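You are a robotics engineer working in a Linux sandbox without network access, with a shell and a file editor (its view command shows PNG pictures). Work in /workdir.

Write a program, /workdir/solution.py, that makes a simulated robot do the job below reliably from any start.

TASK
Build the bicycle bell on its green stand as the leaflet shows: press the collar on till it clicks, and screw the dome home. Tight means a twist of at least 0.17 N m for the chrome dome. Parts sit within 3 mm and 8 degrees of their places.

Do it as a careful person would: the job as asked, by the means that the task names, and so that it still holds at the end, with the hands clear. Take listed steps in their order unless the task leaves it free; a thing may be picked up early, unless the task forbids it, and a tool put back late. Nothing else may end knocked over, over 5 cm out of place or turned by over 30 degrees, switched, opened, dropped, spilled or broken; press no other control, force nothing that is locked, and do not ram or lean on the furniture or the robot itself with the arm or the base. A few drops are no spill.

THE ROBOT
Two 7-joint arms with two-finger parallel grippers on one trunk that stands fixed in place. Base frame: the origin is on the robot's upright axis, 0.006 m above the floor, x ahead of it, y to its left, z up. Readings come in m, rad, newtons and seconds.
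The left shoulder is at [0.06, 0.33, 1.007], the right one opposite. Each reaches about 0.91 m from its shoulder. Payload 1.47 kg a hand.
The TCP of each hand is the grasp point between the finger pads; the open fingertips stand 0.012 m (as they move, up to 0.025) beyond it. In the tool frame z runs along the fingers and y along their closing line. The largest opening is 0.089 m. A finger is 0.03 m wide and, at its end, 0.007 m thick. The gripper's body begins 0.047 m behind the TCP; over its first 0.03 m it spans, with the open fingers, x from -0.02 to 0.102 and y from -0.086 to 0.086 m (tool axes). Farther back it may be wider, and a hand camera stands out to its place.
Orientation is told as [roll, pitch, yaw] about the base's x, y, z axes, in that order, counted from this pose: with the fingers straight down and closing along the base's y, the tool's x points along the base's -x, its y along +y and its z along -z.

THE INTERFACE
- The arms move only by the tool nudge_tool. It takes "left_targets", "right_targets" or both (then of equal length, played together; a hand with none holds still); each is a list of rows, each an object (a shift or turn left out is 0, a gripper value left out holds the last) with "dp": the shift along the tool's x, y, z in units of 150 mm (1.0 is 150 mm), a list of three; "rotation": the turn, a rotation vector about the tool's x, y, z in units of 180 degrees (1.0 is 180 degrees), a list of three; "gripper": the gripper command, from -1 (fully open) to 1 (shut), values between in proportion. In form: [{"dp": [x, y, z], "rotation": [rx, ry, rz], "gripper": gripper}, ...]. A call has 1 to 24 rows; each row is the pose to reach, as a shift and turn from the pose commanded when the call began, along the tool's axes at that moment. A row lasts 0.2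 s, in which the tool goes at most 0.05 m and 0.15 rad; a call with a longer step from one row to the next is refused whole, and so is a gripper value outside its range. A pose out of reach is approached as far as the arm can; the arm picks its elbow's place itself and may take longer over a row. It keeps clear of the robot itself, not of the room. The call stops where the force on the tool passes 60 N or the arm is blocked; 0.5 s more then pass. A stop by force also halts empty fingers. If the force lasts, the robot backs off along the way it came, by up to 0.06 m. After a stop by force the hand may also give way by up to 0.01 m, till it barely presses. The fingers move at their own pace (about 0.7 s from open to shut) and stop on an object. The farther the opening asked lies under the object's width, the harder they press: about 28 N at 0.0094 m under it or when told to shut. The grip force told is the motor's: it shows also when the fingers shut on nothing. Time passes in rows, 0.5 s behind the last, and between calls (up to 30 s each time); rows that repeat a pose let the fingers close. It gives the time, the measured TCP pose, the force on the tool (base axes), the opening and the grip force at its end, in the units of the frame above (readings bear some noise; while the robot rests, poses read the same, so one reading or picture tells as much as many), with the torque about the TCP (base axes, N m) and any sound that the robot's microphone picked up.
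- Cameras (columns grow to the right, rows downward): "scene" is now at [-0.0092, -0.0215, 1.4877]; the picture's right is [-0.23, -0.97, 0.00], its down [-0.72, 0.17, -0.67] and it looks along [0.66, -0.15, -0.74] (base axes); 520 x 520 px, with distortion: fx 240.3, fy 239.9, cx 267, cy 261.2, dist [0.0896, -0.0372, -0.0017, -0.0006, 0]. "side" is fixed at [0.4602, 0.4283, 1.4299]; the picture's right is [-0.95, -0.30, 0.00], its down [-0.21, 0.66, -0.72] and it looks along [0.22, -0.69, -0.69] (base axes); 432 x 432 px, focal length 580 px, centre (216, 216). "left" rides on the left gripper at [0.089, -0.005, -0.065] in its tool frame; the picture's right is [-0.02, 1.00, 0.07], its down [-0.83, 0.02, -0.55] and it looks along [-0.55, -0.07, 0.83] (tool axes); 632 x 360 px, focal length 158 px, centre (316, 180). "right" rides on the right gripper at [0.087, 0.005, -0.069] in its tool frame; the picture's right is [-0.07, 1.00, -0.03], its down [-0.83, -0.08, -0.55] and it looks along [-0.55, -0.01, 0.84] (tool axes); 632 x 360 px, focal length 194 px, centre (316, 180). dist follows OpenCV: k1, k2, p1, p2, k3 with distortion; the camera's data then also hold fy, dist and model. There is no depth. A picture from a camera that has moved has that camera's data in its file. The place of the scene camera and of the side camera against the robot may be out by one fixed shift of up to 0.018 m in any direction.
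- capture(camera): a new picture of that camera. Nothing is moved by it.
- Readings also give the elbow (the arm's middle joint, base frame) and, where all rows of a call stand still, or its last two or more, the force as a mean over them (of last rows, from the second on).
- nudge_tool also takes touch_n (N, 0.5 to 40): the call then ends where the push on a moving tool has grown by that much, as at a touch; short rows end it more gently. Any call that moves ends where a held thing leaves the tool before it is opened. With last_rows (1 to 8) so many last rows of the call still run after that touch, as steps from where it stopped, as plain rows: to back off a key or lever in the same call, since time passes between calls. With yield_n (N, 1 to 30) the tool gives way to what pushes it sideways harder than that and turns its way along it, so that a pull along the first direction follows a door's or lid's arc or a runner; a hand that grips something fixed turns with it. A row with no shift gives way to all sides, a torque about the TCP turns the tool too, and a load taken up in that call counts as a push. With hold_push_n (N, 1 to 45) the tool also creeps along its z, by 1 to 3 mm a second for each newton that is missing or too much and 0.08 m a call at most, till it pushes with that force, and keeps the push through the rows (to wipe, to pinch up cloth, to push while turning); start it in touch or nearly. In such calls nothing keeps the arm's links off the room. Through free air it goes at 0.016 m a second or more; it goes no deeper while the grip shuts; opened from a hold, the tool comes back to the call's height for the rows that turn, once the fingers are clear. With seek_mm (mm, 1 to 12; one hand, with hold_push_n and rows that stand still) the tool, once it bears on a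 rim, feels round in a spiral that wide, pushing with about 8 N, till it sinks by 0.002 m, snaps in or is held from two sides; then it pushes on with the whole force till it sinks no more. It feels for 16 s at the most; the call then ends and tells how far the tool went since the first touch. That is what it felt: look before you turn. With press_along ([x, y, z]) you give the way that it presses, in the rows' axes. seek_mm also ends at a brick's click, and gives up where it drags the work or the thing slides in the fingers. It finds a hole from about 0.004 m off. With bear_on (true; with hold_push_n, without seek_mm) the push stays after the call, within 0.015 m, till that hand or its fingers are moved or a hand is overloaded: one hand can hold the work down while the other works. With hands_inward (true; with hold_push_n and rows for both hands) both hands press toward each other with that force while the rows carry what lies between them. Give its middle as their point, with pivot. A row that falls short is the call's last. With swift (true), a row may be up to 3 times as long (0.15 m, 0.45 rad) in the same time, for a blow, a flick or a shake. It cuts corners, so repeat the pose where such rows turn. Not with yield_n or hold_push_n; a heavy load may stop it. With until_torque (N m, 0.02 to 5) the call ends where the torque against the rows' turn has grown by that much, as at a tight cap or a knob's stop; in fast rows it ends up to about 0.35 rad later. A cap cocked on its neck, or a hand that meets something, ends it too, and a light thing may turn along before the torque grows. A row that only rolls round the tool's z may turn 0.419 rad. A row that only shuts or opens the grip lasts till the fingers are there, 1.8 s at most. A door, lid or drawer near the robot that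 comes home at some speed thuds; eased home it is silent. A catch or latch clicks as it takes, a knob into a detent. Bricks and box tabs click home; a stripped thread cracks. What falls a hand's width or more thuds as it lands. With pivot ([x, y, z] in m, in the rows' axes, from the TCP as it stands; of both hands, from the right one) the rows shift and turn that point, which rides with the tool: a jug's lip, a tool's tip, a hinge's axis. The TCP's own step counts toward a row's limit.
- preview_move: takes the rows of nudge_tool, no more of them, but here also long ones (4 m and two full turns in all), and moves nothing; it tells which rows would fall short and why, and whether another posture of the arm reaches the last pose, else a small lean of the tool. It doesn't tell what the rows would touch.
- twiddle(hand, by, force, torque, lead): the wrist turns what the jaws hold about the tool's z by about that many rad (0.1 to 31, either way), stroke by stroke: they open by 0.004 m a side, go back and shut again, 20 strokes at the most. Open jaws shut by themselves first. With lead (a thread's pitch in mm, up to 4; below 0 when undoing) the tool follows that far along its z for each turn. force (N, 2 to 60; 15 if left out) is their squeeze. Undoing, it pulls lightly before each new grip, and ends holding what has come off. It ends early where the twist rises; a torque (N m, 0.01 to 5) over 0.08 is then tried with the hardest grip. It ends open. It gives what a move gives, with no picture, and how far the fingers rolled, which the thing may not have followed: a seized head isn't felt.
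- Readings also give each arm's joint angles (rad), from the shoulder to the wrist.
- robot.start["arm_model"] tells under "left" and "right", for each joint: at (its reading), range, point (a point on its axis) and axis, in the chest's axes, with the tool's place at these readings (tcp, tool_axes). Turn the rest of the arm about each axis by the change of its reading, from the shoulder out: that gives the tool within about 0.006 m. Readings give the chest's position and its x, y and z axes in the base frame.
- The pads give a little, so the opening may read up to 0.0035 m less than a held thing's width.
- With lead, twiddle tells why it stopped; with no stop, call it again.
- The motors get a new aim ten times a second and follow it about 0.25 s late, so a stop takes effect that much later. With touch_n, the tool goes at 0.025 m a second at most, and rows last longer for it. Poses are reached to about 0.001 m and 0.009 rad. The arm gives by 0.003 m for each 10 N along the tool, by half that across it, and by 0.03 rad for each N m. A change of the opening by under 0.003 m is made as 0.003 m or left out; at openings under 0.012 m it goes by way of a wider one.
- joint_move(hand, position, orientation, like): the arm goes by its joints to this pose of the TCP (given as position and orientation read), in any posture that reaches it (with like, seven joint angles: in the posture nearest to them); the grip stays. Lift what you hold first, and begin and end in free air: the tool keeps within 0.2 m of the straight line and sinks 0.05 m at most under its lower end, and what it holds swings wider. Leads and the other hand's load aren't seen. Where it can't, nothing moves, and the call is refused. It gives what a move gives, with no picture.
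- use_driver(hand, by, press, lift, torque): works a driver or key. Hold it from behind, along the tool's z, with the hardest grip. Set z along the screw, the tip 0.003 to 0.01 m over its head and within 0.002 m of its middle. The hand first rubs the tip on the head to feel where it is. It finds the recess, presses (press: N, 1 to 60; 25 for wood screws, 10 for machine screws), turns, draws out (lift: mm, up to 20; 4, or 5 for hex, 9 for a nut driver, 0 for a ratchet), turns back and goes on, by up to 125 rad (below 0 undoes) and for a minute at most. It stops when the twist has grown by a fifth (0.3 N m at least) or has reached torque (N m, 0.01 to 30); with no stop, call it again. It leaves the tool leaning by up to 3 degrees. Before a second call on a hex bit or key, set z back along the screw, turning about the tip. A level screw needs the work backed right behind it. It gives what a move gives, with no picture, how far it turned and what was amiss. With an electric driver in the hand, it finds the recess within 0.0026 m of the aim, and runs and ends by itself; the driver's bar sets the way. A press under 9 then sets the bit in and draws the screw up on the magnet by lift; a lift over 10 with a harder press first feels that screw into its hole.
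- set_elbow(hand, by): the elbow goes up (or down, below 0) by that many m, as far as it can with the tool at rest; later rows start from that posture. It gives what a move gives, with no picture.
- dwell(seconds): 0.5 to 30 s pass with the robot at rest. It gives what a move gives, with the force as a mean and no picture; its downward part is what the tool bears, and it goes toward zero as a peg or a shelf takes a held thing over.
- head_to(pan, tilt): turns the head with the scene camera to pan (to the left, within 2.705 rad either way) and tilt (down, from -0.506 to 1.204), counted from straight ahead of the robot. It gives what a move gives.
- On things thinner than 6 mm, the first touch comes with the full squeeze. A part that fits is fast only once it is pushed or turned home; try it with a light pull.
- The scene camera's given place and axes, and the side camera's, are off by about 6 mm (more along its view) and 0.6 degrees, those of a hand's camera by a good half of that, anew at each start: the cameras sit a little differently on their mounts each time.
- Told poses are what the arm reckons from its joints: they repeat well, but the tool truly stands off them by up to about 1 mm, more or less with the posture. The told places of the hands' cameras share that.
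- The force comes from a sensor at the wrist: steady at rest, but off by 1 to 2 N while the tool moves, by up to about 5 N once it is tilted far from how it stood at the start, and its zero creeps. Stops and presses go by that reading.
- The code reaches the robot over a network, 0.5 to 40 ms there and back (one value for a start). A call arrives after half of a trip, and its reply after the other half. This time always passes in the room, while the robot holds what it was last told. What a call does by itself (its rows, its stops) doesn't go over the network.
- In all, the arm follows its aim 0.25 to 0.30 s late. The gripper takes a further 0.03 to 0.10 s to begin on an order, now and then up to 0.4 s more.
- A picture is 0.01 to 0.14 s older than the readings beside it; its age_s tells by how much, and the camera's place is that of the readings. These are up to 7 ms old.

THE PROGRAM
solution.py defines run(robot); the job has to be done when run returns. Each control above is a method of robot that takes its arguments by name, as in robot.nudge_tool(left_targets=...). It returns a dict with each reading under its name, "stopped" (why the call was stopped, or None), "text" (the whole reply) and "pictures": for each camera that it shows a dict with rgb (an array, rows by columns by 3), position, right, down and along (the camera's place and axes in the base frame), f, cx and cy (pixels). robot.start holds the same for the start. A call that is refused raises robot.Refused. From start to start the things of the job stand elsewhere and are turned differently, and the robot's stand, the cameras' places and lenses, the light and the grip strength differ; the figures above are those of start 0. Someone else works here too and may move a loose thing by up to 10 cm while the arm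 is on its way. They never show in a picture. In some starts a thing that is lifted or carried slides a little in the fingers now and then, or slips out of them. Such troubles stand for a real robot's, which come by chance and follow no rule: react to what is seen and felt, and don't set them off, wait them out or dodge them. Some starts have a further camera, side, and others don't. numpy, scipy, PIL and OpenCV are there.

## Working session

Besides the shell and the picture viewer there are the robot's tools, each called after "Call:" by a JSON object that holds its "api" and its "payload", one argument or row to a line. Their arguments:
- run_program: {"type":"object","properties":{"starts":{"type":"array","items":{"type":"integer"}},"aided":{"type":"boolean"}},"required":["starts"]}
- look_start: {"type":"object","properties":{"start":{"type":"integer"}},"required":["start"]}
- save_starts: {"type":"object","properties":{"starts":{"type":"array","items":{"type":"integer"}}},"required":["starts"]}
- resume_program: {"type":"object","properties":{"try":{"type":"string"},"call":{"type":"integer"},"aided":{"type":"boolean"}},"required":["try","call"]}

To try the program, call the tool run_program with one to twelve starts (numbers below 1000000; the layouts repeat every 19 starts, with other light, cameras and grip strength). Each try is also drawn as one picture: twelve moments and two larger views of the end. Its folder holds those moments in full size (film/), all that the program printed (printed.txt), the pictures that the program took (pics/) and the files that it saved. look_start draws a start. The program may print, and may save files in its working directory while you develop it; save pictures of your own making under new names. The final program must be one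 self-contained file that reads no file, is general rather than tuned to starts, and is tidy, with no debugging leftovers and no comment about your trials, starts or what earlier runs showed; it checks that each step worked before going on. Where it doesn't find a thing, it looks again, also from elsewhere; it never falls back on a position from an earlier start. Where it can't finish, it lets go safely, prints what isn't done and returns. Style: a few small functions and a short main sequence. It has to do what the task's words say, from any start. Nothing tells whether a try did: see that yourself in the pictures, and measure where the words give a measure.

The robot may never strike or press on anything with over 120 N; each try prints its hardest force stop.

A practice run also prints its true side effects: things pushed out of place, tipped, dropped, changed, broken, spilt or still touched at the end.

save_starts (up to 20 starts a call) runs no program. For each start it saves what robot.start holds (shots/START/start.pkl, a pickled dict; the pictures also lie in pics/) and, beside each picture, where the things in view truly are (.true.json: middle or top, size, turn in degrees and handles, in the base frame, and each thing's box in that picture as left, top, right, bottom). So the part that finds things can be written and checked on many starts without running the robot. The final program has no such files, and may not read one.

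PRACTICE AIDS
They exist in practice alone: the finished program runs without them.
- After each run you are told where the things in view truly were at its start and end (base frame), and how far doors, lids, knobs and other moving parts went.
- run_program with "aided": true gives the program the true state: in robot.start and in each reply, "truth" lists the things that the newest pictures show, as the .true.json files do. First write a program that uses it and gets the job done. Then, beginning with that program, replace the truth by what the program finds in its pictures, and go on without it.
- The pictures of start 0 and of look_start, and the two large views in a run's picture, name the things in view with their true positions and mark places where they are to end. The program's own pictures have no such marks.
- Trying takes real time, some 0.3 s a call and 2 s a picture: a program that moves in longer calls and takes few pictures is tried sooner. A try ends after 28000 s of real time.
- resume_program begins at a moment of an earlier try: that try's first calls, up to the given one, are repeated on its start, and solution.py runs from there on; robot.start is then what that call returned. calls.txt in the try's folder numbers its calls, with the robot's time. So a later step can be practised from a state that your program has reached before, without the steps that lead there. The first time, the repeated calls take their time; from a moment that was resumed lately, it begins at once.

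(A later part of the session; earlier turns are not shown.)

```bash
cd /workdir && cat src/h_build.py
```

```text
# ---------------------------------------------------------------- handling the parts

PROUD, TIGHT, SHORT_STROKE = 4.5, 0.24, 24 * DEG


def grasp(bench, part, plan):
    """Closes the jaws on the part, after a last look from just over it."""
    hand = plan.hand
    bench.set_jaws(hand, plan.opening)
    bench.move(hand, above(plan.pick, 30))
    view, screens = hand.look(), bench.things(part)[1:]
    pose = fit_pose([view], part.shape, part.pose, [2, 2, 0.01, 0.001, 0.001, 3], screens=screens)
    in_sight = view.shows(apply(pose, part.flesh), screens).mean() > 0.5
    say(' hover', match([view], part, pose, screens), in_sight, at(pose) - at(part.pose))  #dev
    if in_sight and (match([view], part, pose, screens) < 0.15 or norm(at(pose) - at(part.pose)) > 2.5):
        raise Trouble(f"the {part.name} is no longer where it was")
    part.failed_picks.append(plan.pick)
    if hand.lower(plan.pick, (16, 10, 6, 3, 0)) > 2:
        raise Trouble(f"the fingers did not get down to the {part.name}")
    hand.set_jaws(0)
    say(' closed', hand.opening, plan.width, at(inv(plan.pick) @ hand.pose), hand.force)  #dev
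    if abs(hand.opening - plan.width) > 2 + 0.06 * plan.width:
        raise Trouble(f"the jaws did not close on the {part.name} as they should")


def lift(part, plan):
    """Lifts the part, and feels on the way that nothing heavy comes along."""
    hand = plan.hand
    hand.load, hand.width, hand.grip = part, plan.width, inv(hand.pose) @ plan.pick @ plan.grip
    hand.grip[1, 3] = plan.grip[1, 3]
    part.failed_picks.pop()
    start = hand.pose
    if not hand.feel(above(start, 3), 9) or hand.force[2] < hand.free_force[2] - 2.5:
        say(' caught', hand.force, hand.free_force)  #dev
        hand.play([start] * 3)
        hand.unload().failed_picks.append(plan.pick)
        raise Trouble(f"the {part.name} is caught")
    say(' lifted', hand.opening, hand.force - hand.free_force)  #dev
    hand.glide(above(start, 30), step=6)


def let_go(hand, spare=RELEASE):
    if hand.load:
        hand.unload()
    hand.set_jaws(hand.opening + spare)
    hand.glide(above(hand.pose, 25), step=6)


def set_down(bench, hand, put):
    bench.move(hand, above(put, 15))
    height = hand.lower(put, (6, 2, -0.5))
    say(' set down', height, hand.force)  #dev
    let_go(hand, RELEASE + 3)


def check_grip(hand, view):
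    """Sees how the part sits between the pads, where it may have slid."""
    def rated(slide, weight):
        def place(change):
            return [view.tool @ about(fingertip(hand.opening) * UP, nudge(slide + change)) @ hand.grip]

        spread = [0.5, 0.3, 0.5, 0.5, 2, 0.5] if weight == 1 else [1, 0.5, 1.5, 0.5, 6, 0.5]
        pose = place(fit([(view, hand.load.shape, ())], place, spread, (4, 3, 2, 2)))[0]
        return weight * view.agreement(hand.load.shape, pose), pose

    found = [rated(np.zeros(6), 1)] + [rated(np.array([d / 2, 0, d, 0, 0, 0]), 0.75) for d in (-4, -2, 0, 2, 4)]
    say(' in hand', np.array([one[0] for one in found]), at(inv(view.tool) @ max(found, key=lambda one: one[0])[1]) - at(hand.grip))  #dev
    hand.grip = inv(view.tool) @ max(found, key=lambda one: one[0])[1]
    say('  held', check(hand.load, hand.pose @ hand.grip))  #dev


def insert(bench, hand, put):
    """Lines the held part up with its pin and slides it down; feels for the pin if it does not go."""
    part = hand.load
    bench.move(hand, bench.clear_over(hand, above(put, part.entry + 8)))
    hand.play(hand.line(hand.pose, above(put, part.entry + 5), 4), touch_n=4)
    view = hand.look()
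    if track_stand(bench, [view]) > 3:
        raise Trouble("the stand has been moved")
    check_grip(hand, view)
    goal = shift(*at(bench.seat(part)) - at(put @ hand.grip)) @ put
    stages = (part.entry + 3, part.entry + 1, *np.arange(part.entry - 3, part.slack + 1, -5), part.slack - 1)
    height = hand.lower(goal, stages)
    if height > PROUD and hand.lower(goal, [stage for stage in stages if stage < height - 1]) > PROUD:
        say(' blocked', height, at(hand.pose) - at(goal), hand.force)  #dev
        hand.play([hand.pose] * 3, hold_push_n=6, seek_mm=4, press_along=hand.down())
    say(' lowered', at(hand.pose) - at(goal), hand.force)  #dev
    if at(hand.pose)[2] - at(goal)[2] > PROUD:
        raise Trouble(f"the {part.name} does not go down its pin")
    let_go(hand)


def swivel(hand, put):
    """Turns a part that is held on its pin."""
    hand.play(hand.line(hand.pose, put, 1) + [put] * 2, touch_n=6)
    let_go(hand)


def on_pin(bench, part, proud=PROUD, askew=180):
    """Tells whether the part is in its place, though maybe so much too high and so many degrees askew."""
    errors = inv(bench.seat(part)) @ part.pose @ part.twins
    return any(norm(at(error)[:2]) < 1.8 and abs(at(error)[2]) < proud and lean(error) < 6.5 * DEG
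               and (part.symmetry == ROUND or abs(heading(error)) < askew * DEG) for error in errors)


def seated(bench, part):
    return on_pin(bench, part, 2, 5)


def review(bench, hand, part):
    """Looks at the bell and notes how this part sits, and whether the ones that can swivel have stayed."""
    views = bench.inspect(apply(bench.seat(part), part.shape.middle), hands=[hand])
    track_stand(bench, views)
    for other in bench.parts[:1 if part.name == "dome" else 6]:
        if other.fitted and other.symmetry != ROUND:
            other.pose = fit_pose(views, other.shape, other.pose, [0.3, 0.3, 0.01, 0.001, 0.001, 5],
                                  screens=bench.things(other)[2:])
            other.fitted = seated(bench, other)
            say('  ', other.name, at(inv(bench.seat(other)) @ other.pose), heading(inv(bench.seat(other)) @ other.pose) / DEG)  #dev
        elif other.fitted:
            other.pose = bench.seat(other)
    screens = bench.things(part)[2:]
    poses = [fit_pose(views, part.shape, bench.seat(part) @ shift(z=height), [1, 1, 1, 2, 2, 6], screens=screens)
             for height in np.arange(0, part.entry + 2, 3)]
    qualities = [match(views, part, pose, screens) * 0.93 ** rank for rank, pose in enumerate(poses)]
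    part.pose, part.lost = poses[np.argmax(qualities)], max(qualities) < 0.2
    say('review', part.name, np.array(qualities), at(inv(bench.seat(part)) @ part.pose), heading(inv(bench.seat(part)) @ part.pose) / DEG, check(part))  #dev
    if part.lost:
        raise Trouble(f"the {part.name} is not on its pin")


# ---------------------------------------------------------------- the collar and the dome

def tool_at_seat(bench, part):
    """The hand that best gets at the part on its seat, the width it holds and its pose there."""
    for _, hand, width, _, put in fitting_grips(bench, part, bench.hands):
        return hand, width, put
    raise Trouble(f"no hand gets at the {part.name}")


def press_collar(bench, collar):
    """Presses on the collar with the fingertips, on both sides of the post, until it clicks."""
    (hand, _, goal), opening = tool_at_seat(bench, collar), 5.2 * bench.size + 2.6
    goal[:3, 3] = apply(bench.seat(collar), (0, 0, COLLAR * bench.size)) - fingertip(opening) * goal[:3, 2]
    bench.set_jaws(hand, opening)
    bench.move(hand, above(goal, 20))
    height = hand.lower(goal, (14, 10, 7, 4, -2))
    say(' touch', height, hand.opening, lean(goal @ DOWN) / DEG)  #dev
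    for force in range(5, 46, 5):
        hand.play([hand.pose] * 8, hand.opening, hold_push_n=force, yield_n=2)
        collar.loose = "snap" not in hand.reply.get("heard", "")
        if not collar.loose:
            break
    say(' pressed', force, collar.loose, at(hand.pose) - at(goal))  #dev
    hand.play([hand.pose] * 10, hand.opening, hold_push_n=1, yield_n=1.5)
    let_go(hand, 8)
    review(bench, hand, collar)
    if collar.loose and height < 1:
        collar.pose = collar.pose @ collar.flip
        raise Trouble("the collar went down without a click, as it does when it is upside down")


def run_down(hand, start, width, axis):
    """Turns the dome stroke by stroke until it bears. Ends with open jaws about it, ready for a new stroke."""
    for _ in range(24):
        hand.set_jaws(0)
        free = hand.play([shift(z=-1.5) @ about(axis, turn(z=-angle)) @ start
                          for angle in np.linspace(0, STROKE, 14)[1:]], until_torque=0.06)
        say(' stroke', at(hand.pose)[2], hand.force, hand.torque[2] * 1000, heading(hand.pose @ inv(start)) / DEG)  #dev
        start = shift(z=at(hand.pose)[2] - at(start)[2]) @ start
        hand.set_jaws(width + 8)
        hand.glide(above(start, 1.5))
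        hand.feel(start)
        if not free:
            return
    raise Trouble("the dome does not draw down")


def bearing_poses(bench, hand, turner):
    """The poses at which shut fingers bear on the stand's foot, those farthest from the turning hand first."""
    sweep = [(hand_shape(round(turner.opening)), about(at(bench.pose), turn(z=-angle)) @ turner.pose)
             for angle in np.linspace(0, SHORT_STROKE, 3)]
    outward, choices = np.arctan2(*(at(bench.pose) - hand.shoulder)[1::-1]), []
    for x, swing, tilt, roll in itertools.product((-32, 0, 32), range(-45, 46, 15), (56, 62, 68, 74), (-80, -60, 60, 80)):
        tool = turn(z=outward + swing * DEG) @ turn(y=-tilt * DEG) @ turn(z=(180 + roll) * DEG) @ DOWN
        corner = min(apply(tool, box((-15, 15), (-7, 7), (fingertip(0),))), key=lambda point: point[2])
        pose = shift(*apply(bench.pose, bench.size * np.array([x, -26, FOOT])) - corner) @ tool
        if (hand.reaches(pose, 10) and gap(hand_shape(0), pose, bench.things()[:2]) > 10
                and gap(hand_shape(0), shift(z=4) @ pose, bench.things()[2:]) > 2):
            choices.append((-gap(hand_shape(0), pose, sweep, 60), pose))
            choices[-1] += ((x, swing, tilt, roll),)  #dev
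    say(' bearing', [(round(-choice[0]), choice[2]) for choice in by_cost(choices)[:4]])  #dev
    return [choice[1] for choice in by_cost(choices)]


def steady_stand(bench, hand, turner):
    """Holds the stand down with the free hand, since it would else turn with the dome."""
    hand.set_jaws(0)
    for pose in bearing_poses(bench, hand, turner)[:12]:
        over = shift(z=4) @ pose
        route = bench.route(hand, over @ shift(z=-90))
        if route and hand.can_follow(*route, over, pose):
            hand.glide(*route, over @ shift(z=-30))
            if hand.feel(over, 6) and not hand.feel(shift(z=-6) @ pose):
                say(' touched', at(hand.pose) - at(pose), hand.force)  #dev
                hand.play([hand.pose] * 12, hold_push_n=25, press_along=hand.down(), bear_on=True)
                say(' bears', at(hand.pose) - at(pose), hand.force, hand.opening, turn_of(inv(pose) @ hand.pose) / DEG)  #dev
                return
            break
    raise Trouble("the stand cannot be held down")


def back_off(hand):
    hand.rest()
    over = shift(z=5) @ hand.pose
    hand.glide(over, over @ shift(z=-90), step=10)


def tighten(hand, width, axis):
    """Twists the dome on slowly; tells whether the twist felt at the wrist has come up to tight."""
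    start = hand.pose
    for _ in range(6):
        slack, twist = hand.twist(axis), 0
        hand.set_jaws(0)
        for _ in range(12):
            left = SHORT_STROKE + heading(hand.pose @ inv(start))
            if twist > TIGHT or left < 2 * DEG:
                break
            angles = np.arange(0.5 * DEG, min(left, 12 * DEG), 0.5 * DEG)
            hand.play([about(axis, turn(z=-angle)) @ hand.pose for angle in angles], until_torque=TIGHT + 0.02 - twist)
            twist = hand.twist(axis) - slack
            say(' twist', twist * 1000, hand.force, heading(hand.pose @ inv(start)) / DEG, at(hand.pose) - axis)  #dev
        hand.set_jaws(width + 8)
        if twist > TIGHT:
            return True
        hand.glide(start)
    return False


def screw_dome(bench, dome):
    (hand, width, start), axis = tool_at_seat(bench, dome), at(bench.pose)
    helper = next(other for other in bench.hands if other is not hand)
    start = shift(z=at(dome.pose)[2] - at(bench.seat(dome))[2]) @ start
    bench.set_jaws(hand, width + 10)
    bench.move(hand, above(start, 25))
    if hand.lower(start, (12, 4, 0)) > 2:
        raise Trouble("the fingers did not get down to the dome")
    run_down(hand, start, width, axis)
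    try:
        steady_stand(bench, helper, hand)
        dome.loose = not tighten(hand, width, axis)
    finally:
        back_off(helper)
    let_go(hand, 0)
    review(bench, hand, dome)


# ---------------------------------------------------------------- the job

def fit_part(bench, part):
    """One go at a part: it either ends fitted or lies better for the next go."""
    locate(bench, part)
    if not (on_pin(bench, part) if part.loose else seated(bench, part)):
        plan = choose_plan(bench, part)
        grasp(bench, part, plan)
        if plan.fits and on_pin(bench, part, 2):
            swivel(plan.hand, plan.put)
        elif plan.fits:
            lift(part, plan)
            insert(bench, plan.hand, plan.put)
        else:
            lift(part, plan)
            return set_down(bench, plan.hand, plan.put)
        review(bench, plan.hand, part)
    if part.loose and on_pin(bench, part):
        {"collar": press_collar, "dome": screw_dome}[part.name](bench, part)
    part.fitted = seated(bench, part) and not part.loose


def put_away(bench, hand):
    """Sets a held part down on a free place of the board."""
    track_stand(bench, bench.inspect(apply(bench.pose, RIM * UP), 170, 2))
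    tilt = np.arctan2(hand.pose[2, 0], -hand.pose[2, 2])
    spots = free_spots(bench, hand.load, [hand])
    puts = resting_puts(bench, hand, hand.load, hand.grip, hand.width, tilt, spots)
    set_down(bench, hand, next(puts, hand.load.pose @ inv(hand.grip)))


def unfold_arms(bench):
    for hand in bench.hands:
        hand.unfold()


def clear_hands(bench):
    """Lets go safely, backs off and takes both hands home."""
    for hand in bench.hands:
        hand.rest()
        if not hand.load and hand.opening > 1 and hand.reply[hand.side + "_gripper_force"] > 5:
            hand.set_jaws(hand.opening + RELEASE)
        if bench.room(hand, hand.pose) < CLEAR:
            hand.play(hand.line(hand.pose, above(hand.pose, 30), 4), touch_n=10)
        if hand.load:
            put_away(bench, hand)
    bench.park()
    unfold_arms(bench)


def attempt(step, bench, *arguments):
    """Runs a step, and tells whether it went without trouble."""
    try:
        step(bench, *arguments)
    except (Trouble, bench.robot.Refused) as trouble:
        print("Trouble:", trouble)
        return False
    return True


def run(robot):
    bench = Bench(robot)
    attempt(unfold_arms, bench)
    measured = any(attempt(measure_kit, bench) for _ in range(3))
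    while measured and (part := next((part for part in bench.parts if not part.fitted), None)) and part.goes < 16:
        part.goes += 1
        if not attempt(fit_part, bench, part):
            any(attempt(clear_hands, bench) for _ in range(3))
    any(attempt(clear_hands, bench) for _ in range(3))
    missing = [part.name for part in bench.parts if not part.fitted]
    print("Not done: " + ", ".join(missing) if missing else "The bell is built.")
```

```bash
cd /workdir && cat src/g_grasp.py
```

```text
# ---------------------------------------------------------------- planning a grasp

RELEASE, STROKE = 5.0, np.pi / 2
TILTS, ANGLES = np.arange(-30, 61, 6) * DEG, np.arange(0, 360, 3) * DEG


@dataclasses.dataclass
class Plan:
    """The hand takes a part at the pick pose and lets it go at the put pose: on its seat, or else on the board."""
    hand: Hand
    pick: np.ndarray
    opening: float
    width: float
    grip: np.ndarray
    put: np.ndarray
    fits: bool


def by_cost(choices):
    return sorted(choices, key=lambda choice: choice[0])


def refined(choices, refine):
    """Takes choices that come cheapest first, and yields in that order the dearer ones that refine makes of them."""
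    waiting = []
    for choice in choices:
        while waiting and waiting[0][0] <= choice[0]:
            yield waiting.pop(0)
        waiting = by_cost([*waiting, *refine(*choice)])
    yield from waiting


def hand_room(things, pose, opening):
    """The room about a hand at this pose and on its way down to it."""
    room = 4.0
    for height in (0, 4, 10, 18, 28):
        if room > 0:
            room = gap(hand_shape(round(opening)), above(pose, height), things, room)
    return room


def pick_room(bench, hand, part, pose, width):
    """The room about a hand that takes the part at this pose, and the opening to come with."""
    corners = apply(pose, box((-15, 15), (-width / 2 - 3, width / 2 + 3), (fingertip(width),)))
    failed = any(norm(at(miss)) < 4 and norm(turn_of(miss)) < 10 * DEG for miss in inv(pose) @ np.array(
        [np.eye(4), *part.failed_picks]))
    if (failed or not hand.reaches(pose, 4) or not hand.reaches(above(pose, 30), 2)
            or np.any(corners[:, 2] < bench.ground.under(corners[:, None] + circle(3, 0, sides=4)).min(1))):
        return 0, width
    room, choices = gap(hand_shape(round(width)), pose, bench.things(part), 4), [(0, width)]
    for opening in width + np.array([14, 9, 5]):
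        if room > 0.3 and choices[-1][0] < 0.8 * room:
            choices.append((min(room, hand_room(bench.things(), pose, opening)), opening))
    return max(choices)


def tool_on(frame, width, offset, tilt):
    """The pose of a tool with its fingertips on a hold, set off along the pads and tilted camera side up."""
    return frame @ DOWN @ turn(y=tilt) @ shift(offset, 0, 2 - fingertip(width))


def fitting_grips(bench, part, hands):
    """The ways to hold the part on its seat, the best first: (cost, hand, width, grip, the tool's pose)."""
    things, seat = bench.things(part), bench.seat(part)
    strokes = [about(at(seat), turn(z=-share * STROKE)) for share in ((0, 0.5, 1) if part.name == "dome" else (0,))]

    def tried(cost, frame, width, offset, tilt):
        for hand, twin, flip in itertools.product(hands, part.twins[:max(1, part.symmetry // 2)], (0, np.pi)):
            grip = inv(tool_on(frame @ turn(z=flip), width, offset, tilt * DEG))
            sweep = strokes @ seat @ twin @ inv(grip)
            if hand.reaches(above(sweep[0], part.entry + 8), 2) and all(hand.reaches(pose, 3) for pose in sweep):
                room = min(hand_room(things, above(pose, part.slack), opening)
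                           for pose in sweep for opening in (width, width + RELEASE))
                if room > 0.3:
                    yield cost + 1 / room - 0.25, hand, width, grip, sweep[0]

    holds = enumerate(part.holds[:2 if part.name == "spinner" else 1])
    return refined(by_cost((2 * rank + 0.02 * offset ** 2 + 0.4 * abs(tilt), *hold, offset, tilt) for rank, hold in holds
                           for offset in (0, -5, 5, 9) for tilt in range(-12, 25, 6)), tried)


def direct_plans(bench, part):
    """The plans that take the part straight to its seat, the best first."""
    def tried(cost, hand, width, grip, put):
        for pick in part.pose @ part.twins @ inv(grip):
            if lean(pick @ DOWN) < 45 * DEG:
                room, opening = pick_room(bench, hand, part, pick, width)
                if room > 0.4:
                    roll = abs(hand.wrist(pick)[1] - hand.wrist(put)[1])
                    yield (cost + 2 / room - 0.5 + 0.2 * roll + 3 * lean(pick @ DOWN) ** 2,
                           Plan(hand, pick, opening, width, grip, put, True))

    if min(map(lean, part.pose @ part.twins)) < 50 * DEG:
        for _, plan in refined(fitting_grips(bench, part, bench.hands), tried):
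            yield plan


def free_spots(bench, part, hands):
    """Places on the board that these hands reach from above; first come the roomy ones, far from its edges."""
    things, choices = bench.things(part), []
    for x, y in itertools.product(range(-190, 191, 20), (-84, -72, -55, -35, -15, 0, 15)):
        point = apply(bench.board_pose, (bench.size * x, bench.size * y, 0))
        ring = np.vstack([point + circle(radius, 4) for radius in range(4, 40, 4)])
        taken = np.any([shape.distances(apply(inv(pose), ring)) < 3 for shape, pose in things], axis=0)
        room = norm(ring - point, axis=1)[taken].min(initial=36)
        if any(hand.reaches(shift(*point + 50 * UP) @ turn(z=np.pi) @ DOWN, 25) for hand in hands) and room > 14:
            choices.append((0.4 * max(0, -50 - y, abs(x) - 160) + 0.04 * norm(point - part.middle()) - room, point))
    return [point for _, point in by_cost(choices)]


def can_stand_up(bench, part, pose):
    """Tells whether a hand could lean in along the bore of a tipped part, as it must to stand it up."""
    tool = (shift(*apply(pose, part.shape.middle) + 15 * UP) @ turn(z=np.arctan2(pose[1, 2], pose[0, 2]))
            @ tool_on(np.eye(4), 40, 12, TILTS[-1]))
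    swerves = [about(at(pose), turn(z=angle * DEG)) @ tool for angle in (-12, 0, 12)]
    return (any(all(hand.reaches(tool, 15) for tool in swerves) for hand in bench.hands)
            and all(gap(hand_shape(70), shift(z=-8) @ tool, bench.things(part)) > 1 for tool in swerves))


def resting_puts(bench, hand, part, grip, width, tilt, spots):
    """The poses at which a tool with this tilt can set the part down on one of the spots."""
    things, tool = bench.things(part), DOWN @ turn(y=tilt)
    skin = apply(tool @ grip, part.shape.sparse)
    lowest = min(skin[:, 2].min(), apply(tool, hand_shape(round(width)).sparse)[:, 2].min() - 1)
    tool = shift(*-apply(tool @ grip, part.shape.middle)[:2], -lowest) @ tool
    poses = [(rank, shift(*spot) @ turn(z=heading(bench.board_pose) + yaw * DEG) @ tool)
             for rank, spot in enumerate(spots) for yaw in range(0, 360, 15)]
    for _, pose in by_cost((rank + 4 * abs(hand.wrist(pose)[1]), pose) for rank, pose in poses
                           if hand.reaches(pose, 6) and hand.reaches(above(pose, 40), 2)):
        if (np.ptp(bench.ground.under(apply(pose @ grip, part.shape.sparse))) < 1
                and gap(part.shape, pose @ grip, things[:1] + things[2:]) > 8
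                and gap(hand_shape(round(width + 30)), above(pose, 6), things) > 5
                and hand_room(things, pose, width + RELEASE + 3) > 0.4
                and (lean(pose @ grip) < 50 * DEG or can_stand_up(bench, part, pose @ grip))):
            yield pose


def level_holds(part):
    """The holds that lie about level: (frame, width, slope, the part's pose once narrow jaws have squared it)."""
    for (frame, width), twin, flip in itertools.product(part.holds, part.twins, (0, np.pi)):
        hold = part.pose @ twin @ frame @ turn(z=flip)
        slope = np.arcsin(hold[2, 1].clip(-1, 1))
        level = shift(*at(hold)) @ turn(z=np.arctan2(-hold[0, 1], hold[1, 1]))
        if abs(slope) > 38 * DEG or flip and part.symmetry == ROUND and frame[2, 2] > 0.5:
            continue
        if width < 20:
            yield level, width, slope, level @ turn(x=-slope) @ inv(level) @ part.pose @ twin
        else:
            yield level @ turn(x=slope), width, slope, part.pose @ twin


def depths(points):
    """How far the lowest of the points is under the origin, after each of the turns about y."""
    return (np.outer(np.sin(ANGLES), points[:, 0]) - np.outer(np.cos(ANGLES), points[:, 2])).max(1)


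def settling_costs(part, pose):
    """For each of the turns about y, how badly the part would lie once it is let go; least if it ends upright."""
    heights = depths(apply(pose, part.shape.sparse) - apply(pose, part.flesh.mean(0)))
    starts = rests = np.arange(len(ANGLES))
    for _ in range(40):
        rests = rests + np.argmin([heights.take(rests + step, mode="wrap") for step in (-1, 0, 1)], axis=0) - 1
    leans = np.array([lean(turn(y=angle) @ pose) for angle in ANGLES]).take(rests, mode="wrap")
    return maximum_filter((20 + 15 * leans) * (leans > 27 * DEG), 7, mode="wrap") + 0.3 * abs(rests - starts)


def interim_grips(part):
    """The ways to take the part and turn it, the best first: (pick pose, width, grip, the tilt for letting go)."""
    tilts, offsets, ends = np.meshgrid(TILTS, np.arange(-12, 13, 3), TILTS)
    steps, choices = ((ends - tilts) / ANGLES[1]).round().astype(int), []
    for frame, width, slope, pose in level_holds(part):
        local = inv(frame) @ pose
        fall = 3 + 15 * abs(np.sin(ends)) - offsets * np.sin(ends) - depths(apply(local, part.shape.sparse))[steps]
        costs = (settling_costs(part, local)[steps] + (fall.clip(0) / 5) ** 2 + 4 * tilts ** 2 + 2 * ends ** 2
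                 + abs(offsets / 8) ** 3 + 6 * abs(slope))
        choices += [(costs[n].min(), frame, width, offsets[n][0], tilts[n][0], pose, TILTS[costs[n].argmin()])
                    for n in np.ndindex(costs.shape[:2])]
    for _, frame, width, offset, tilt, pose, end in by_cost(choices):
        pick = tool_on(frame, width, offset, tilt)
        yield pick, width, inv(pick) @ pose, end


def interim_plans(bench, part, least):
    """Plans with at least this room that set the part down where it is easier to take, the best first."""
    fitters = [hand for hand in bench.hands if next(fitting_grips(bench, part, [hand]), None)]
    spots = free_spots(bench, part, fitters)
    hands = sorted(bench.hands, key=lambda hand: norm(hand.shoulder - part.middle()))
    for pick, width, grip, tilt in interim_grips(part):
        for hand in hands:
            room, opening = pick_room(bench, hand, part, pick, width)
            if room > least and gap(hand_shape(round(width + 2)), np.eye(4), [(part.shape, grip)]) > 0.3:
                for put in itertools.islice(resting_puts(bench, hand, part, grip, width, tilt, spots), 3):
                    yield Plan(hand, pick, opening, width, grip, put, False)


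def choose_plan(bench, part):
    """The best plan that the arm can carry out."""
    plans = itertools.chain(itertools.islice(direct_plans(bench, part), 8),
                            interim_plans(bench, part, 0.8), interim_plans(bench, part, 0.1))
    for plan in itertools.islice(plans, 60):
        hand, height = plan.hand, at(bench.pose)[2] + 130
        bench.park(but=hand)
        if hand.can_follow(hand.raised(plan.pick, height), plan.pick, hand.raised(plan.pick, height),
                           hand.raised(plan.put, height), plan.put):
            say('plan', part.name, hand.side, 'FIT' if plan.fits else 'interim', 'w', plan.width, plan.opening, 'tilt', np.arcsin([plan.pick[2, 0], plan.put[2, 0]]).round(3) // DEG, 'ends', round(lean(plan.put @ plan.grip) / DEG), 'at', at(inv(bench.pose) @ plan.put @ plan.grip).round(), 'yaw', round(heading(inv(bench.pose) @ plan.put) / DEG), 'grip', at(plan.grip).round(), 'room', pick_room(bench, hand, part, plan.pick, plan.width)[0])  #dev
            return plan
    for other in bench.parts:
        other.lost, other.failed_picks = not other.fitted, []
    raise Trouble(f"the {part.name} cannot be taken where it lies")
```

```bash
cd /workdir && cat src/a_geom.py src/b_kit.py src/d_hand.py
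```

```text
"""Builds the bicycle bell: lever, spring, cog, spinner, two rings, collar and dome.

Things are located by laying their outlines over the hand cameras' pictures.
Poses are 4 x 4 matrices in the base frame, and all lengths are in millimetres.
"""
import dataclasses
import functools
import itertools

import cv2
import numpy as np
from scipy.ndimage import maximum_filter
from scipy.spatial import ConvexHull
from scipy.spatial.transform import Rotation

UP = np.array([0.0, 0.0, 1.0])
DEG = np.pi / 180
CHANCE = np.random.default_rng(0)


class Trouble(Exception):
    """A step did not work."""


# ---------------------------------------------------------------- geometry

def shift(x=0.0, y=0.0, z=0.0):
    pose = np.eye(4)
    pose[:3, 3] = x, y, z
    return pose


def turn(x=0.0, y=0.0, z=0.0):
    pose = np.eye(4)
    pose[:3, :3] = cv2.Rodrigues(np.array([x, y, z], float))[0]
    return pose


def nudge(change):
    """A small move: three shifts and three turns in degrees."""
    return shift(*change[:3]) @ turn(*np.asarray(change[3:6]) * DEG)


def about(point, move):
    return shift(*point) @ move @ shift(*-point)


def turn_of(pose):
    return Rotation.from_matrix(pose[:3, :3]).as_rotvec()


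def heading(pose):
    return np.arctan2(pose[1, 0], pose[0, 0])


def lean(pose):
    return np.arccos(np.clip(pose[2, 2], -1, 1))


def at(pose):
    return pose[:3, 3]


def apply(pose, points):
    return np.asarray(points, float) @ pose[:3, :3].T + pose[:3, 3]


def unit(vectors):
    return vectors / (norm(vectors, axis=-1, keepdims=True) + 1e-12)


inv, norm = np.linalg.inv, np.linalg.norm
DOWN = turn(y=np.pi)


def box(xs, ys, zs):
    return np.array(list(itertools.product(xs, ys, zs)), float)


def plane(xs, ys, z):
    return np.stack(np.broadcast_arrays(np.arange(*xs), np.arange(*ys)[:, None], z), axis=2).astype(float)


def prism(corners, zs):
    return np.array([(x, y, z) for x, y in corners for z in zs], float)


def lathe(*profile, x=0.0, y=0.0, sides=24):
    """The corners of a round body, from its (radius, height) profile."""
    angles = np.arange(sides) * 2 * np.pi / sides
    grow = 1 + (np.pi / sides) ** 2 / 3
    return np.array([(x + grow * r * np.cos(a), y + grow * r * np.sin(a), z) for r, z in profile for a in angles])


def circle(radius, z, start=0, end=360, sides=24):
    angles = np.linspace(start, end, sides + 1) * DEG
    return np.stack([radius * np.cos(angles), radius * np.sin(angles), np.full(sides + 1, z)], axis=1)


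class Shape:
    """A body of convex solids. Marks are lines on faces that look up; screens are solids without edges."""

    def __init__(self, solids, marks=(), screens=(), size=1.0, step=1.2):
        hulls = [ConvexHull(size * solid) for solid in (*solids, *screens)]
        planes = [np.unique(hull.equations.round(4), axis=0) for hull in hulls]
        self.planes = np.vstack(planes)
        self.firsts = np.cumsum([0] + [len(group) for group in planes[:-1]])
        edges = [(size * a, size * b, np.array([UP, UP]), True) for mark in marks for a, b in zip(mark, mark[1:])]
        for hull in hulls[:len(solids)]:
            for face, others in enumerate(hull.neighbors):
                for other in others[others > face]:
                    ends = hull.points[np.intersect1d(hull.simplices[face], hull.simplices[other])]
                    normals = hull.equations[[face, other], :3]
                    if normals[0] @ normals[1] < 0.99999:
                        edges.append((*ends, normals, normals[0] @ normals[1] < 0.75))
        samples = []
        for a, b, normals, sharp in edges:
            count = max(1, round(norm(b - a) / step))
            samples += [(a + (b - a) * (n + 0.5) / count, unit(b - a), normals, sharp) for n in range(count)]
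        self.points, self.tangents, self.normals, self.sharp = map(np.array, zip(*samples))
        skin = np.vstack([hull.points for hull in hulls] + [self.points])
        self.sparse = skin[np.unique((skin / 2.5).round(), axis=0, return_index=True)[1]]
        self.middle = (skin.min(0) + skin.max(0)) / 2
        self.radius = norm(skin - self.middle, axis=1).max()

    def exits(self, points, eye):
        """At what share of the way from each point to the eye the body is left; 0 if it is not in the way."""
        near = norm(np.cross(unit(points - eye), self.middle - eye), axis=1) < self.radius
        rate = (eye - points[near]) @ self.planes[:, :3].T + 1e-12
        cut = -(points[near] @ self.planes[:, :3].T + self.planes[:, 3] + 0.03) / rate
        enter = np.maximum.reduceat(np.where(rate < 0, cut, 0).clip(0), self.firsts, axis=1)
        leave = np.minimum.reduceat(np.where(rate > 0, cut, 1).clip(max=1), self.firsts, axis=1)
        shares = np.zeros(len(points))
        shares[near] = (leave * (enter < leave)).max(1)
        return shares

    def hides(self, points, eye):
        return self.exits(points, eye) > 0

    def outline(self, eye):
        """The indices of the edge samples that show from the eye."""
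        facing = np.einsum("nfk,nk->nf", self.normals, eye - self.points) > 0
        shown = np.flatnonzero((facing[:, 0] != facing[:, 1]) | self.sharp & facing.any(1))
        return shown[~self.hides(self.points[shown], eye)]

    def distances(self, points):
        """About how far the points lie outside the body."""
        heights = points @ self.planes[:, :3].T + self.planes[:, 3]
        return np.maximum.reduceat(heights, self.firsts, axis=1).min(1)


def gap(shape, pose, things, enough=15.0):
    """How much room a shape has among things (pairs of shape and pose)."""
    room = enough
    for other, place in things:
        relative = inv(pose) @ place
        if shape.distances(apply(relative, [other.middle]))[0] - other.radius < room:
            room = min(room, shape.distances(apply(relative, other.sparse)).min(),
                       other.distances(apply(inv(relative), shape.sparse)).min())
    return room


# ---------------------------------------------------------------- the kit
# The stand's frame has its origin on the board under the post, x to the right and y toward the leaflet.
# A part's frame has its origin at the lower end of its bore. The figures are those of a kit of size 1.

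FOOT, FLOOR, RIM, SHOULDER, POST_TOP = 19.1, 63.2, 69.3, 77.5, 90.3
LEVER_PIN, COG_PIN, PIN_TOP = (-2.0, -18.25), (13.72, 0.0), 73.8
SPINNER_ARM, BAR, COLLAR = 17.2, 14.5, 7.6
ROUND = 24
BOARD_X, BOARD_Y, BOARD_THICKNESS = (-222.6, 222.6), (-101.0, 91.0), 12.2
PEGS = [("spring", -86, 35.7, 6.0, 7.2), ("cog", -86, -40.5, 5.0, 5.2), ("collar", 86, 30, 5.8, 5.6),
        ("ring", 86, -46, 8.2, 5.6), ("ring", 136, -46, 8.2, 5.6), (None, -159, -51, 6, 4.5), (None, -154, 30, 6, 4)]

# Mean and spread of the parts' tints, counted from a grey as bright as the board.
LOOKS = {"lever": ((-0.8, -0.11, -0.22), (0.45, 0.11, 0.13)), "spring": ((-0.55, 0.38, 0.46), (0.4, 0.12, 0.22)),
         "cog": ((0.3, 0.03, 0.05), (0.3, 0.035, 0.05)), "spinner": ((-0.8, 1.15, 0.06), (0.55, 0.4, 0.35)),
         "ring": ((-0.35, 0.22, 0.66), (0.5, 0.08, 0.24)), "collar": ((-0.95, 0.06, 0.05), (0.42, 0.055, 0.085)),
         "dome": ((-0.08, 0.0, 0.01), (0.35, 0.05, 0.045))}


def stand_shape(size):
    def pin(radius, bottom, top, x=0.0, y=0.0):
        return lathe((radius, bottom), (radius, top - 0.9), (radius - 0.9, top), x=x, y=y, sides=12)

    rim = [circle(radius, RIM, -96, 227, 72) for radius in (27.15, 28.35)]
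    wall = [np.vstack([circle(r, z, a, a + 19, 1) for r in (27.6, 28.3) for z in (FLOOR - 1, RIM - 0.1)])
            for a in range(-96, 227, 19)]
    tab = prism([(-19.2, -20), (-27.7, -28.3), (-19.4, -35.6), (-9, -38.6), (-6.2, -27)], (FLOOR - 1.8, FLOOR))
    return Shape([box((-45.55, 45.55), (-35.3, 35.3), (0, FOOT)), box((-38.5, -24.8), (-13.7, 13.7), (FOOT, 56.7)),
                  lathe((10.5, -24.8), (10.5, 36.4), x=45.4, sides=16)[:, ::-1],
                  lathe((28.35, 60.5), (27.15, FLOOR), sides=48), tab,
                  pin(2.03, FLOOR, PIN_TOP, *LEVER_PIN), pin(2.03, FLOOR, PIN_TOP, *COG_PIN),
                  lathe((3.2, FLOOR), (3.2, SHOULDER), sides=12), pin(2.58, SHOULDER, POST_TOP)],
                 rim, wall, size, step=1.8)


def board_shape(size):
    return Shape([box(BOARD_X, BOARD_Y, (-BOARD_THICKNESS, 0))], size=size, step=5)


def boards_shape(size, next_edge):
    """The kit's board and the one to its left."""
    heights = (-size * BOARD_THICKNESS, 0)
    return Shape([box(*size * np.array([BOARD_X, BOARD_Y]), heights), box((-400, next_edge), (-114, 106), heights)],
                 step=2.5)


def surroundings_shape(size, next_edge):
    """What stands about the board: the table, the next kit, the wall, the leaflets and the pegs."""
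    table, back = -BOARD_THICKNESS * size, 106
    slope = [(back, table), (back + 150, table + 280), (400, table + 280), (400, table)]
    pegs = [size * lathe((r, 0), (r, z), (r - 3, z + 3.5), x=x, y=y, sides=8) for _, x, y, z, r in PEGS]
    return Shape([box((-900, 600), (-145, 400), (-200, table)), box((-900, next_edge - 25), (-110, 150), (0, 26)),
                  box((-900, -480), (-110, 150), (0, 130)), box((560, 600), (-600, 400), (0, 600)),
                  np.array([(x, y, z) for x in (-900, 340) for y, z in slope]),
                  box((-900, next_edge + 4), (-118, 110), (table, 3)), *pegs], step=20)


class Part:
    """A loose part. A hold is (frame, width): the jaws close along the frame's y, on its origin.

    The first of the holds is the one for fitting; entry is how far over its seat the part meets its pin,
    and slack how far it slides down by itself. Twins are the moves that leave the part looking as it did.
    """

    def __init__(self, name, size, solids, bore, holds, seat, entry, slack=0.0, symmetry=ROUND, reversible=False):
        self.name, self.symmetry, self.entry, self.slack = name, symmetry, size * entry, slack
        self.shape = Shape(solids, [circle(*bore)] if bore else [], size=size, step=3 if name == "dome" else 1.2)
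        self.holds = [(shift(*size * np.array(point)) @ frame, size * width) for point, frame, width in holds]
        self.seat = shift(*size * np.array(seat[:3])) @ turn(z=seat[3] * DEG)
        self.flip = about(self.shape.middle, turn(x=np.pi))
        self.twins = [turn(z=2 * np.pi * n / symmetry) @ over
                      for over in (np.eye(4), self.flip)[:1 + reversible] for n in range(symmetry)]
        cloud = CHANCE.uniform(self.shape.sparse.min(0), self.shape.sparse.max(0), (1500, 3))
        self.flesh = cloud[self.shape.distances(cloud) < 0][:100]
        self.pose, self.lost, self.fitted, self.loose = np.eye(4), True, False, name in ("collar", "dome")
        self.goes, self.false_spots, self.failed_picks = 0, [], []

    def middle(self):
        return apply(self.pose, self.shape.middle)


def kit_parts(size):
    """The parts in the leaflet's order."""
    across, along, flat = np.eye(4), turn(z=np.pi / 2), turn(x=np.pi / 2)
    sector = apply(turn(z=10.9 * DEG), prism([(3, -2.8), (3, 2.8), (20.2, 4.2), (20.2, -4.2)], (0, 2)))
    lever = [lathe((3.62, 0), (3.62, 7.2), sides=16), box((-30.6, -3.6), (-4, 4), (0, 2)),
             box((-32.75, -30.6), (-7.7, 7.7), (0, 21)), sector]
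    ends = (-SPINNER_ARM, SPINNER_ARM)
    spinner = [lathe((4.76, 0), (4.76, 11.6), sides=16), np.vstack([lathe((6, 11.6), (6, BAR), x=x) for x in ends]),
               *[lathe((1.97, BAR), (1.97, 20.4), (1.4, 21), x=x, sides=12) for x in ends]]
    crown = [(29.5 * np.cos(a) ** 0.89, 7.35 + 15.4 * np.sin(a) ** 0.89) for a in np.linspace(0, 1.4, 7)]
    return [
        Part("lever", size, lever, (2.6, 7.2),
             [*[((-31.7, y, z), along, 2.15) for y, z in ((0, 10), (-3.5, 16.5), (3.5, 16.5))],
              ((-31.7, 0, 16), across, 15.4), ((0, 0, 4.5), across, 7.3), ((0, 0, 3.6), flat, 7.2)],
             (*LEVER_PIN, FLOOR, 35.8), PIN_TOP - FLOOR, symmetry=1),
        Part("spring", size, [lathe((5.65, 0), (5.65, 8.1))], (4.3, 8.1),
             [((0, 0, 6.4), across, 11.4), ((0, 2.5, 4), flat, 8.1)],
             (*LEVER_PIN, FLOOR + 2, 103), PIN_TOP - FLOOR - 2, slack=2, reversible=True),
        Part("cog", size, [lathe((8.75, 4), (8.75, 9.5)), lathe((4, 0), (4, 10.2), sides=16)], (2.2, 10.2),
             [((0, 0, 8.5), across, 18), ((0, 0, 5.5), across, 18), ((0, 7, 6.75), flat, 5.5)],
             (*COG_PIN, FLOOR, 12), PIN_TOP - FLOOR),
        Part("spinner", size, spinner, (3.52, BAR),
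             [((0, 0, 13), across, 12), ((0, 0, 13), along, 46.4), ((0, 0, 5), along, 9.5),
              *[((10, y, 13), flat, 2.9) for y in (-3.5, 3.5)]], (0, 0, FLOOR, 0), POST_TOP - FLOOR, symmetry=2),
        *[Part("ring", size, [lathe((6.55, 0), (6.55, 4.1))], (2.8, 4.1),
               [((0, 0, 2.9), across, 13.4), ((0, 0, 4.6), across, 13.4), ((0, 3, 2), flat, 4.1)],
               (x, 0, FLOOR + BAR, 0), 6.5, reversible=True) for x in ends],
        Part("collar", size, [lathe((6.05, 0), (6.05, COLLAR))], (3.1, COLLAR),
             [((0, 0, 6.3), across, 12), ((0, 0, 1.8), across, 12), ((0, 2.5, COLLAR / 2), flat, COLLAR)],
             (0, 0, FLOOR + BAR, 0), POST_TOP - FLOOR - BAR, slack=4),
        Part("dome", size, [lathe((29.5, 0), *crown, sides=36)], None, [((0, 0, z), across, 59) for z in (3.8, 6.3)],
             (0, 0, RIM + 1, 98), POST_TOP - RIM - 1)]


def fingertip(opening):
    """How far the fingertips stand beyond the TCP: the fingers swing on links."""
    return np.sqrt(55 ** 2 - (opening / 2 - 9) ** 2) - 30.8


@functools.cache
def jaw_solids(opening):
    tip, half, solids = fingertip(opening), opening / 2, []
    for side in (-1, 1):
        links = [box((-16, 16), (half + 2, half + 25), (tip - 42,)), box((-18, 18), (10, half + 48), (tip - 75,))]
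        solids += [solid * (1, side, 1) for solid in (box((-15, 15), (half, half + 7), (tip - 42, tip)),
                                                      box((-9, 9), (half, half + 12), (tip - 42, tip - 8)),
                                                      np.vstack(links))]
    return solids + [np.vstack([box((-22, 22), (-45, 45), (-47,)), box((-40, 40), (-62, 62), (-105, -250))])]


@functools.cache
def jaw_shape(opening):
    return Shape(jaw_solids(opening), step=50)


@functools.cache
def hand_shape(opening):
    extras = [box((-62, -30), (-30, 30), (-150, -72)), box((66, 114), (-32, 32), (-100, -44))]
    return Shape(jaw_solids(opening) + extras, step=9)


def pad_shape(opening):
    """The far and lower edges of the pads' faces, which the hand's own camera sees against the room."""
    tip = fingertip(opening)
    lines = [np.array([(-14.7, y, tip - 30), (-14.7, y, tip - 3)]) for y in (-opening / 2 - 0.15, opening / 2 + 0.15)]
    lines += [np.array([(-12, line[0, 1], tip), (12, line[0, 1], tip)]) for line in lines]
    return Shape([], [line * (-1, 1, -1) for line in lines], [box((0, 1), (0, 1), (300, 301))])


# ---------------------------------------------------------------- the hands

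FULL_STRETCH, OPEN = 647.0, 89.0
ELBOW_UP = [0.0, 0.0, 0.0, 1.77, 0.0, 1.37, 1.57]


def above(pose, height):
    """A tool pose raised within the plane of its pads."""
    return shift(*height * unit(UP - pose[2, 1] * pose[:3, 1])) @ pose


class Hand:
    def __init__(self, robot, side):
        self.robot, self.side = robot, side
        start = robot.start
        self.shoulder = 1000 * (np.array(start["chest position"]) + start["arm_model"][side]["point"][0])
        self.arm_error = np.zeros(3)
        self.read(start)
        self.told_mount = inv(self.pose) @ camera_pose(start["pictures"][side])
        self.mount_error = np.zeros(6)
        self.home = self.backdrops = self.bell = self.load = None
        self.width, self.grip, self.free_force = 0.0, np.eye(4), self.force

    @property
    def mount(self):
        return self.told_mount @ nudge(self.mount_error)

    def set_errors(self, mount_error, arm_error):
        self.mount_error, self.arm_error = mount_error, arm_error
        self.read(self.reply)

    def read(self, reply):
        self.reply = reply
        self.pose = shift(*1000 * np.array(reply[self.side + "_position"]) + self.arm_error)
        self.pose[:3, :3] = Rotation.from_euler("xyz", reply[self.side + "_orientation"]).as_matrix() @ DOWN[:3, :3]
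        self.opening = 1000 * reply[self.side + "_opening"]
        self.force = np.array(reply[self.side + "_force"])
        self.torque = np.array(reply[self.side + "_torque"])
        return reply

    def twist(self, point):
        """The torque on the tool (N m) about the upright axis through a point."""
        return self.torque[2] + np.cross(at(self.pose) - point, self.force)[2] / 1000

    def down(self):
        """The way straight down, in the tool's axes."""
        return list(-self.pose[2, :3])

    def unfold(self):
        """Goes home by the joints, into the posture with the elbow up."""
        angles = Rotation.from_matrix((self.home @ DOWN)[:3, :3]).as_euler("xyz")
        self.read(self.robot.joint_move(hand=self.side, position=list(at(self.home) / 1000),
                                        orientation=list(angles), like=ELBOW_UP))

    def wrist(self, pose):
        """How far the wrist is from the shoulder at this pose, and how far the hand is rolled."""
        flange = apply(pose, (0, 0, -247)) - self.shoulder
        forearm = flange - 300 * UP
        outward = unit(forearm - (forearm @ pose[:3, 2]) * pose[:3, 2])
        return norm(flange - 76 * outward), np.arctan2(-outward @ pose[:3, 1], outward @ pose[:3, 0])

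    def reaches(self, pose, spare=0.0):
        stretch, roll = self.wrist(pose)
        return 290 < stretch < FULL_STRETCH - spare and abs(roll) < 2.7

    def raised(self, pose, height):
        """The pose lifted to at least this height, and drawn in as far as the reach asks."""
        pose = shift(z=max(0, height - at(pose)[2])) @ pose
        inward = unit((self.shoulder - at(pose)) * (1, 1, 0))
        return shift(*1.2 * inward * max(0, self.wrist(pose)[0] - FULL_STRETCH)) @ pose

    def line(self, start, end, step=30.0):
        """Poses along the straight way, rolling the way round that the wrist allows."""
        change = inv(start) @ end
        roll = np.arctan2(change[1, 0] - change[0, 1], change[0, 0] + change[1, 1])
        roll += 2 * np.pi * round((self.wrist(end)[1] - self.wrist(start)[1] - roll) / (2 * np.pi))
        swing = turn_of(change @ turn(z=-roll))
        count = int(max(norm(at(change)) / step, (norm(swing) + abs(roll)) / 0.135)) + 1
        return [start @ shift(*at(change) * s) @ turn(*swing * s) @ turn(z=roll * s)
                for s in np.arange(1, count + 1) / count]

    def targets(self, origin, poses, **grip):
        rows, twist = [], np.zeros(3)
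        for step in inv(origin) @ poses:
            short = turn_of(step)
            twist = min(short, short - 2 * np.pi * unit(short), key=lambda way: norm(way - twist))
            rows.append({"dp": list(at(step) / 150), "rotation": list(twist / np.pi), **grip})
        return {self.side + "_targets": rows}

    def can_follow(self, *stations):
        """Asks the robot whether the arm would get through these poses."""
        legs = [self.line(start, end, 50) for start, end in itertools.pairwise((self.pose, *stations))]
        stride = 1 + sum(map(len, legs)) // (24 - len(legs))
        poses = [pose for leg in legs for pose in leg[::-stride][::-1]]
        return "fall short" not in self.robot.preview_move(**self.targets(self.pose, poses))["text"]

    def play(self, poses, opening=None, **options):
        """Runs through the poses; tells whether it did so without a stop."""
        grip = {} if opening is None else {"gripper": float(np.clip(1 - 2 * opening / OPEN, -1, 1))}
        origin = self.pose
        for first in range(0, len(poses), 24):
            batch = poses[first:first + 24]
            self.read(self.robot.nudge_tool(**self.targets(origin, batch, **grip), **options))
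            origin = batch[-1]
            if self.load and ("left the tool" in str(self.reply["stopped"]) or self.opening < 0.4 * self.width):
                self.load.lost = True
                raise Trouble(f"the {self.unload().name} slipped out of the fingers")
            if self.reply["stopped"] or norm(at(self.pose) - at(origin)) > 15:
                return False
        return True

    def glide(self, *stations, step=30.0):
        """Goes through free air by way of these poses, and comes to rest."""
        legs = [self.line(start, end, step) + [end] * 2 for start, end in itertools.pairwise((self.pose, *stations))
                if not np.allclose(start, end)]
        if not self.play(sum(legs, []) + [stations[-1]]):
            raise Trouble(f"the {self.side} hand did not get through ({self.reply['stopped'] or 'out of reach'})")

    def feel(self, pose, force=4.0):
        """Creeps to the pose; tells whether it got there without touching anything."""
        way = at(pose) - at(self.pose)
        shares = np.linspace(1, 0, int(norm(way) / 0.8) + 2)[1:]
        return self.play([shift(*-way * share) @ pose for share in shares] + [pose], touch_n=force)

    def lower(self, pose, heights):
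        """Creeps down to a touch in stages, each of which takes out what the last one left. Gives the height."""
        for height in heights:
            if not self.feel(above(pose, height)):
                break
        return at(self.pose)[2] - at(pose)[2]

    def set_jaws(self, opening):
        if abs(opening - self.opening) > 0.5:
            self.play([self.pose] * 4, opening)

    def unload(self):
        part, self.load = self.load, None
        part.pose = self.pose @ self.grip
        return part

    def rest(self):
        self.read(self.robot.dwell(seconds=0.5))

    def look(self):
        self.rest()
        self.free_force = self.force
        return View(self.robot.capture(camera=self.side)["pictures"][self.side], self)
```

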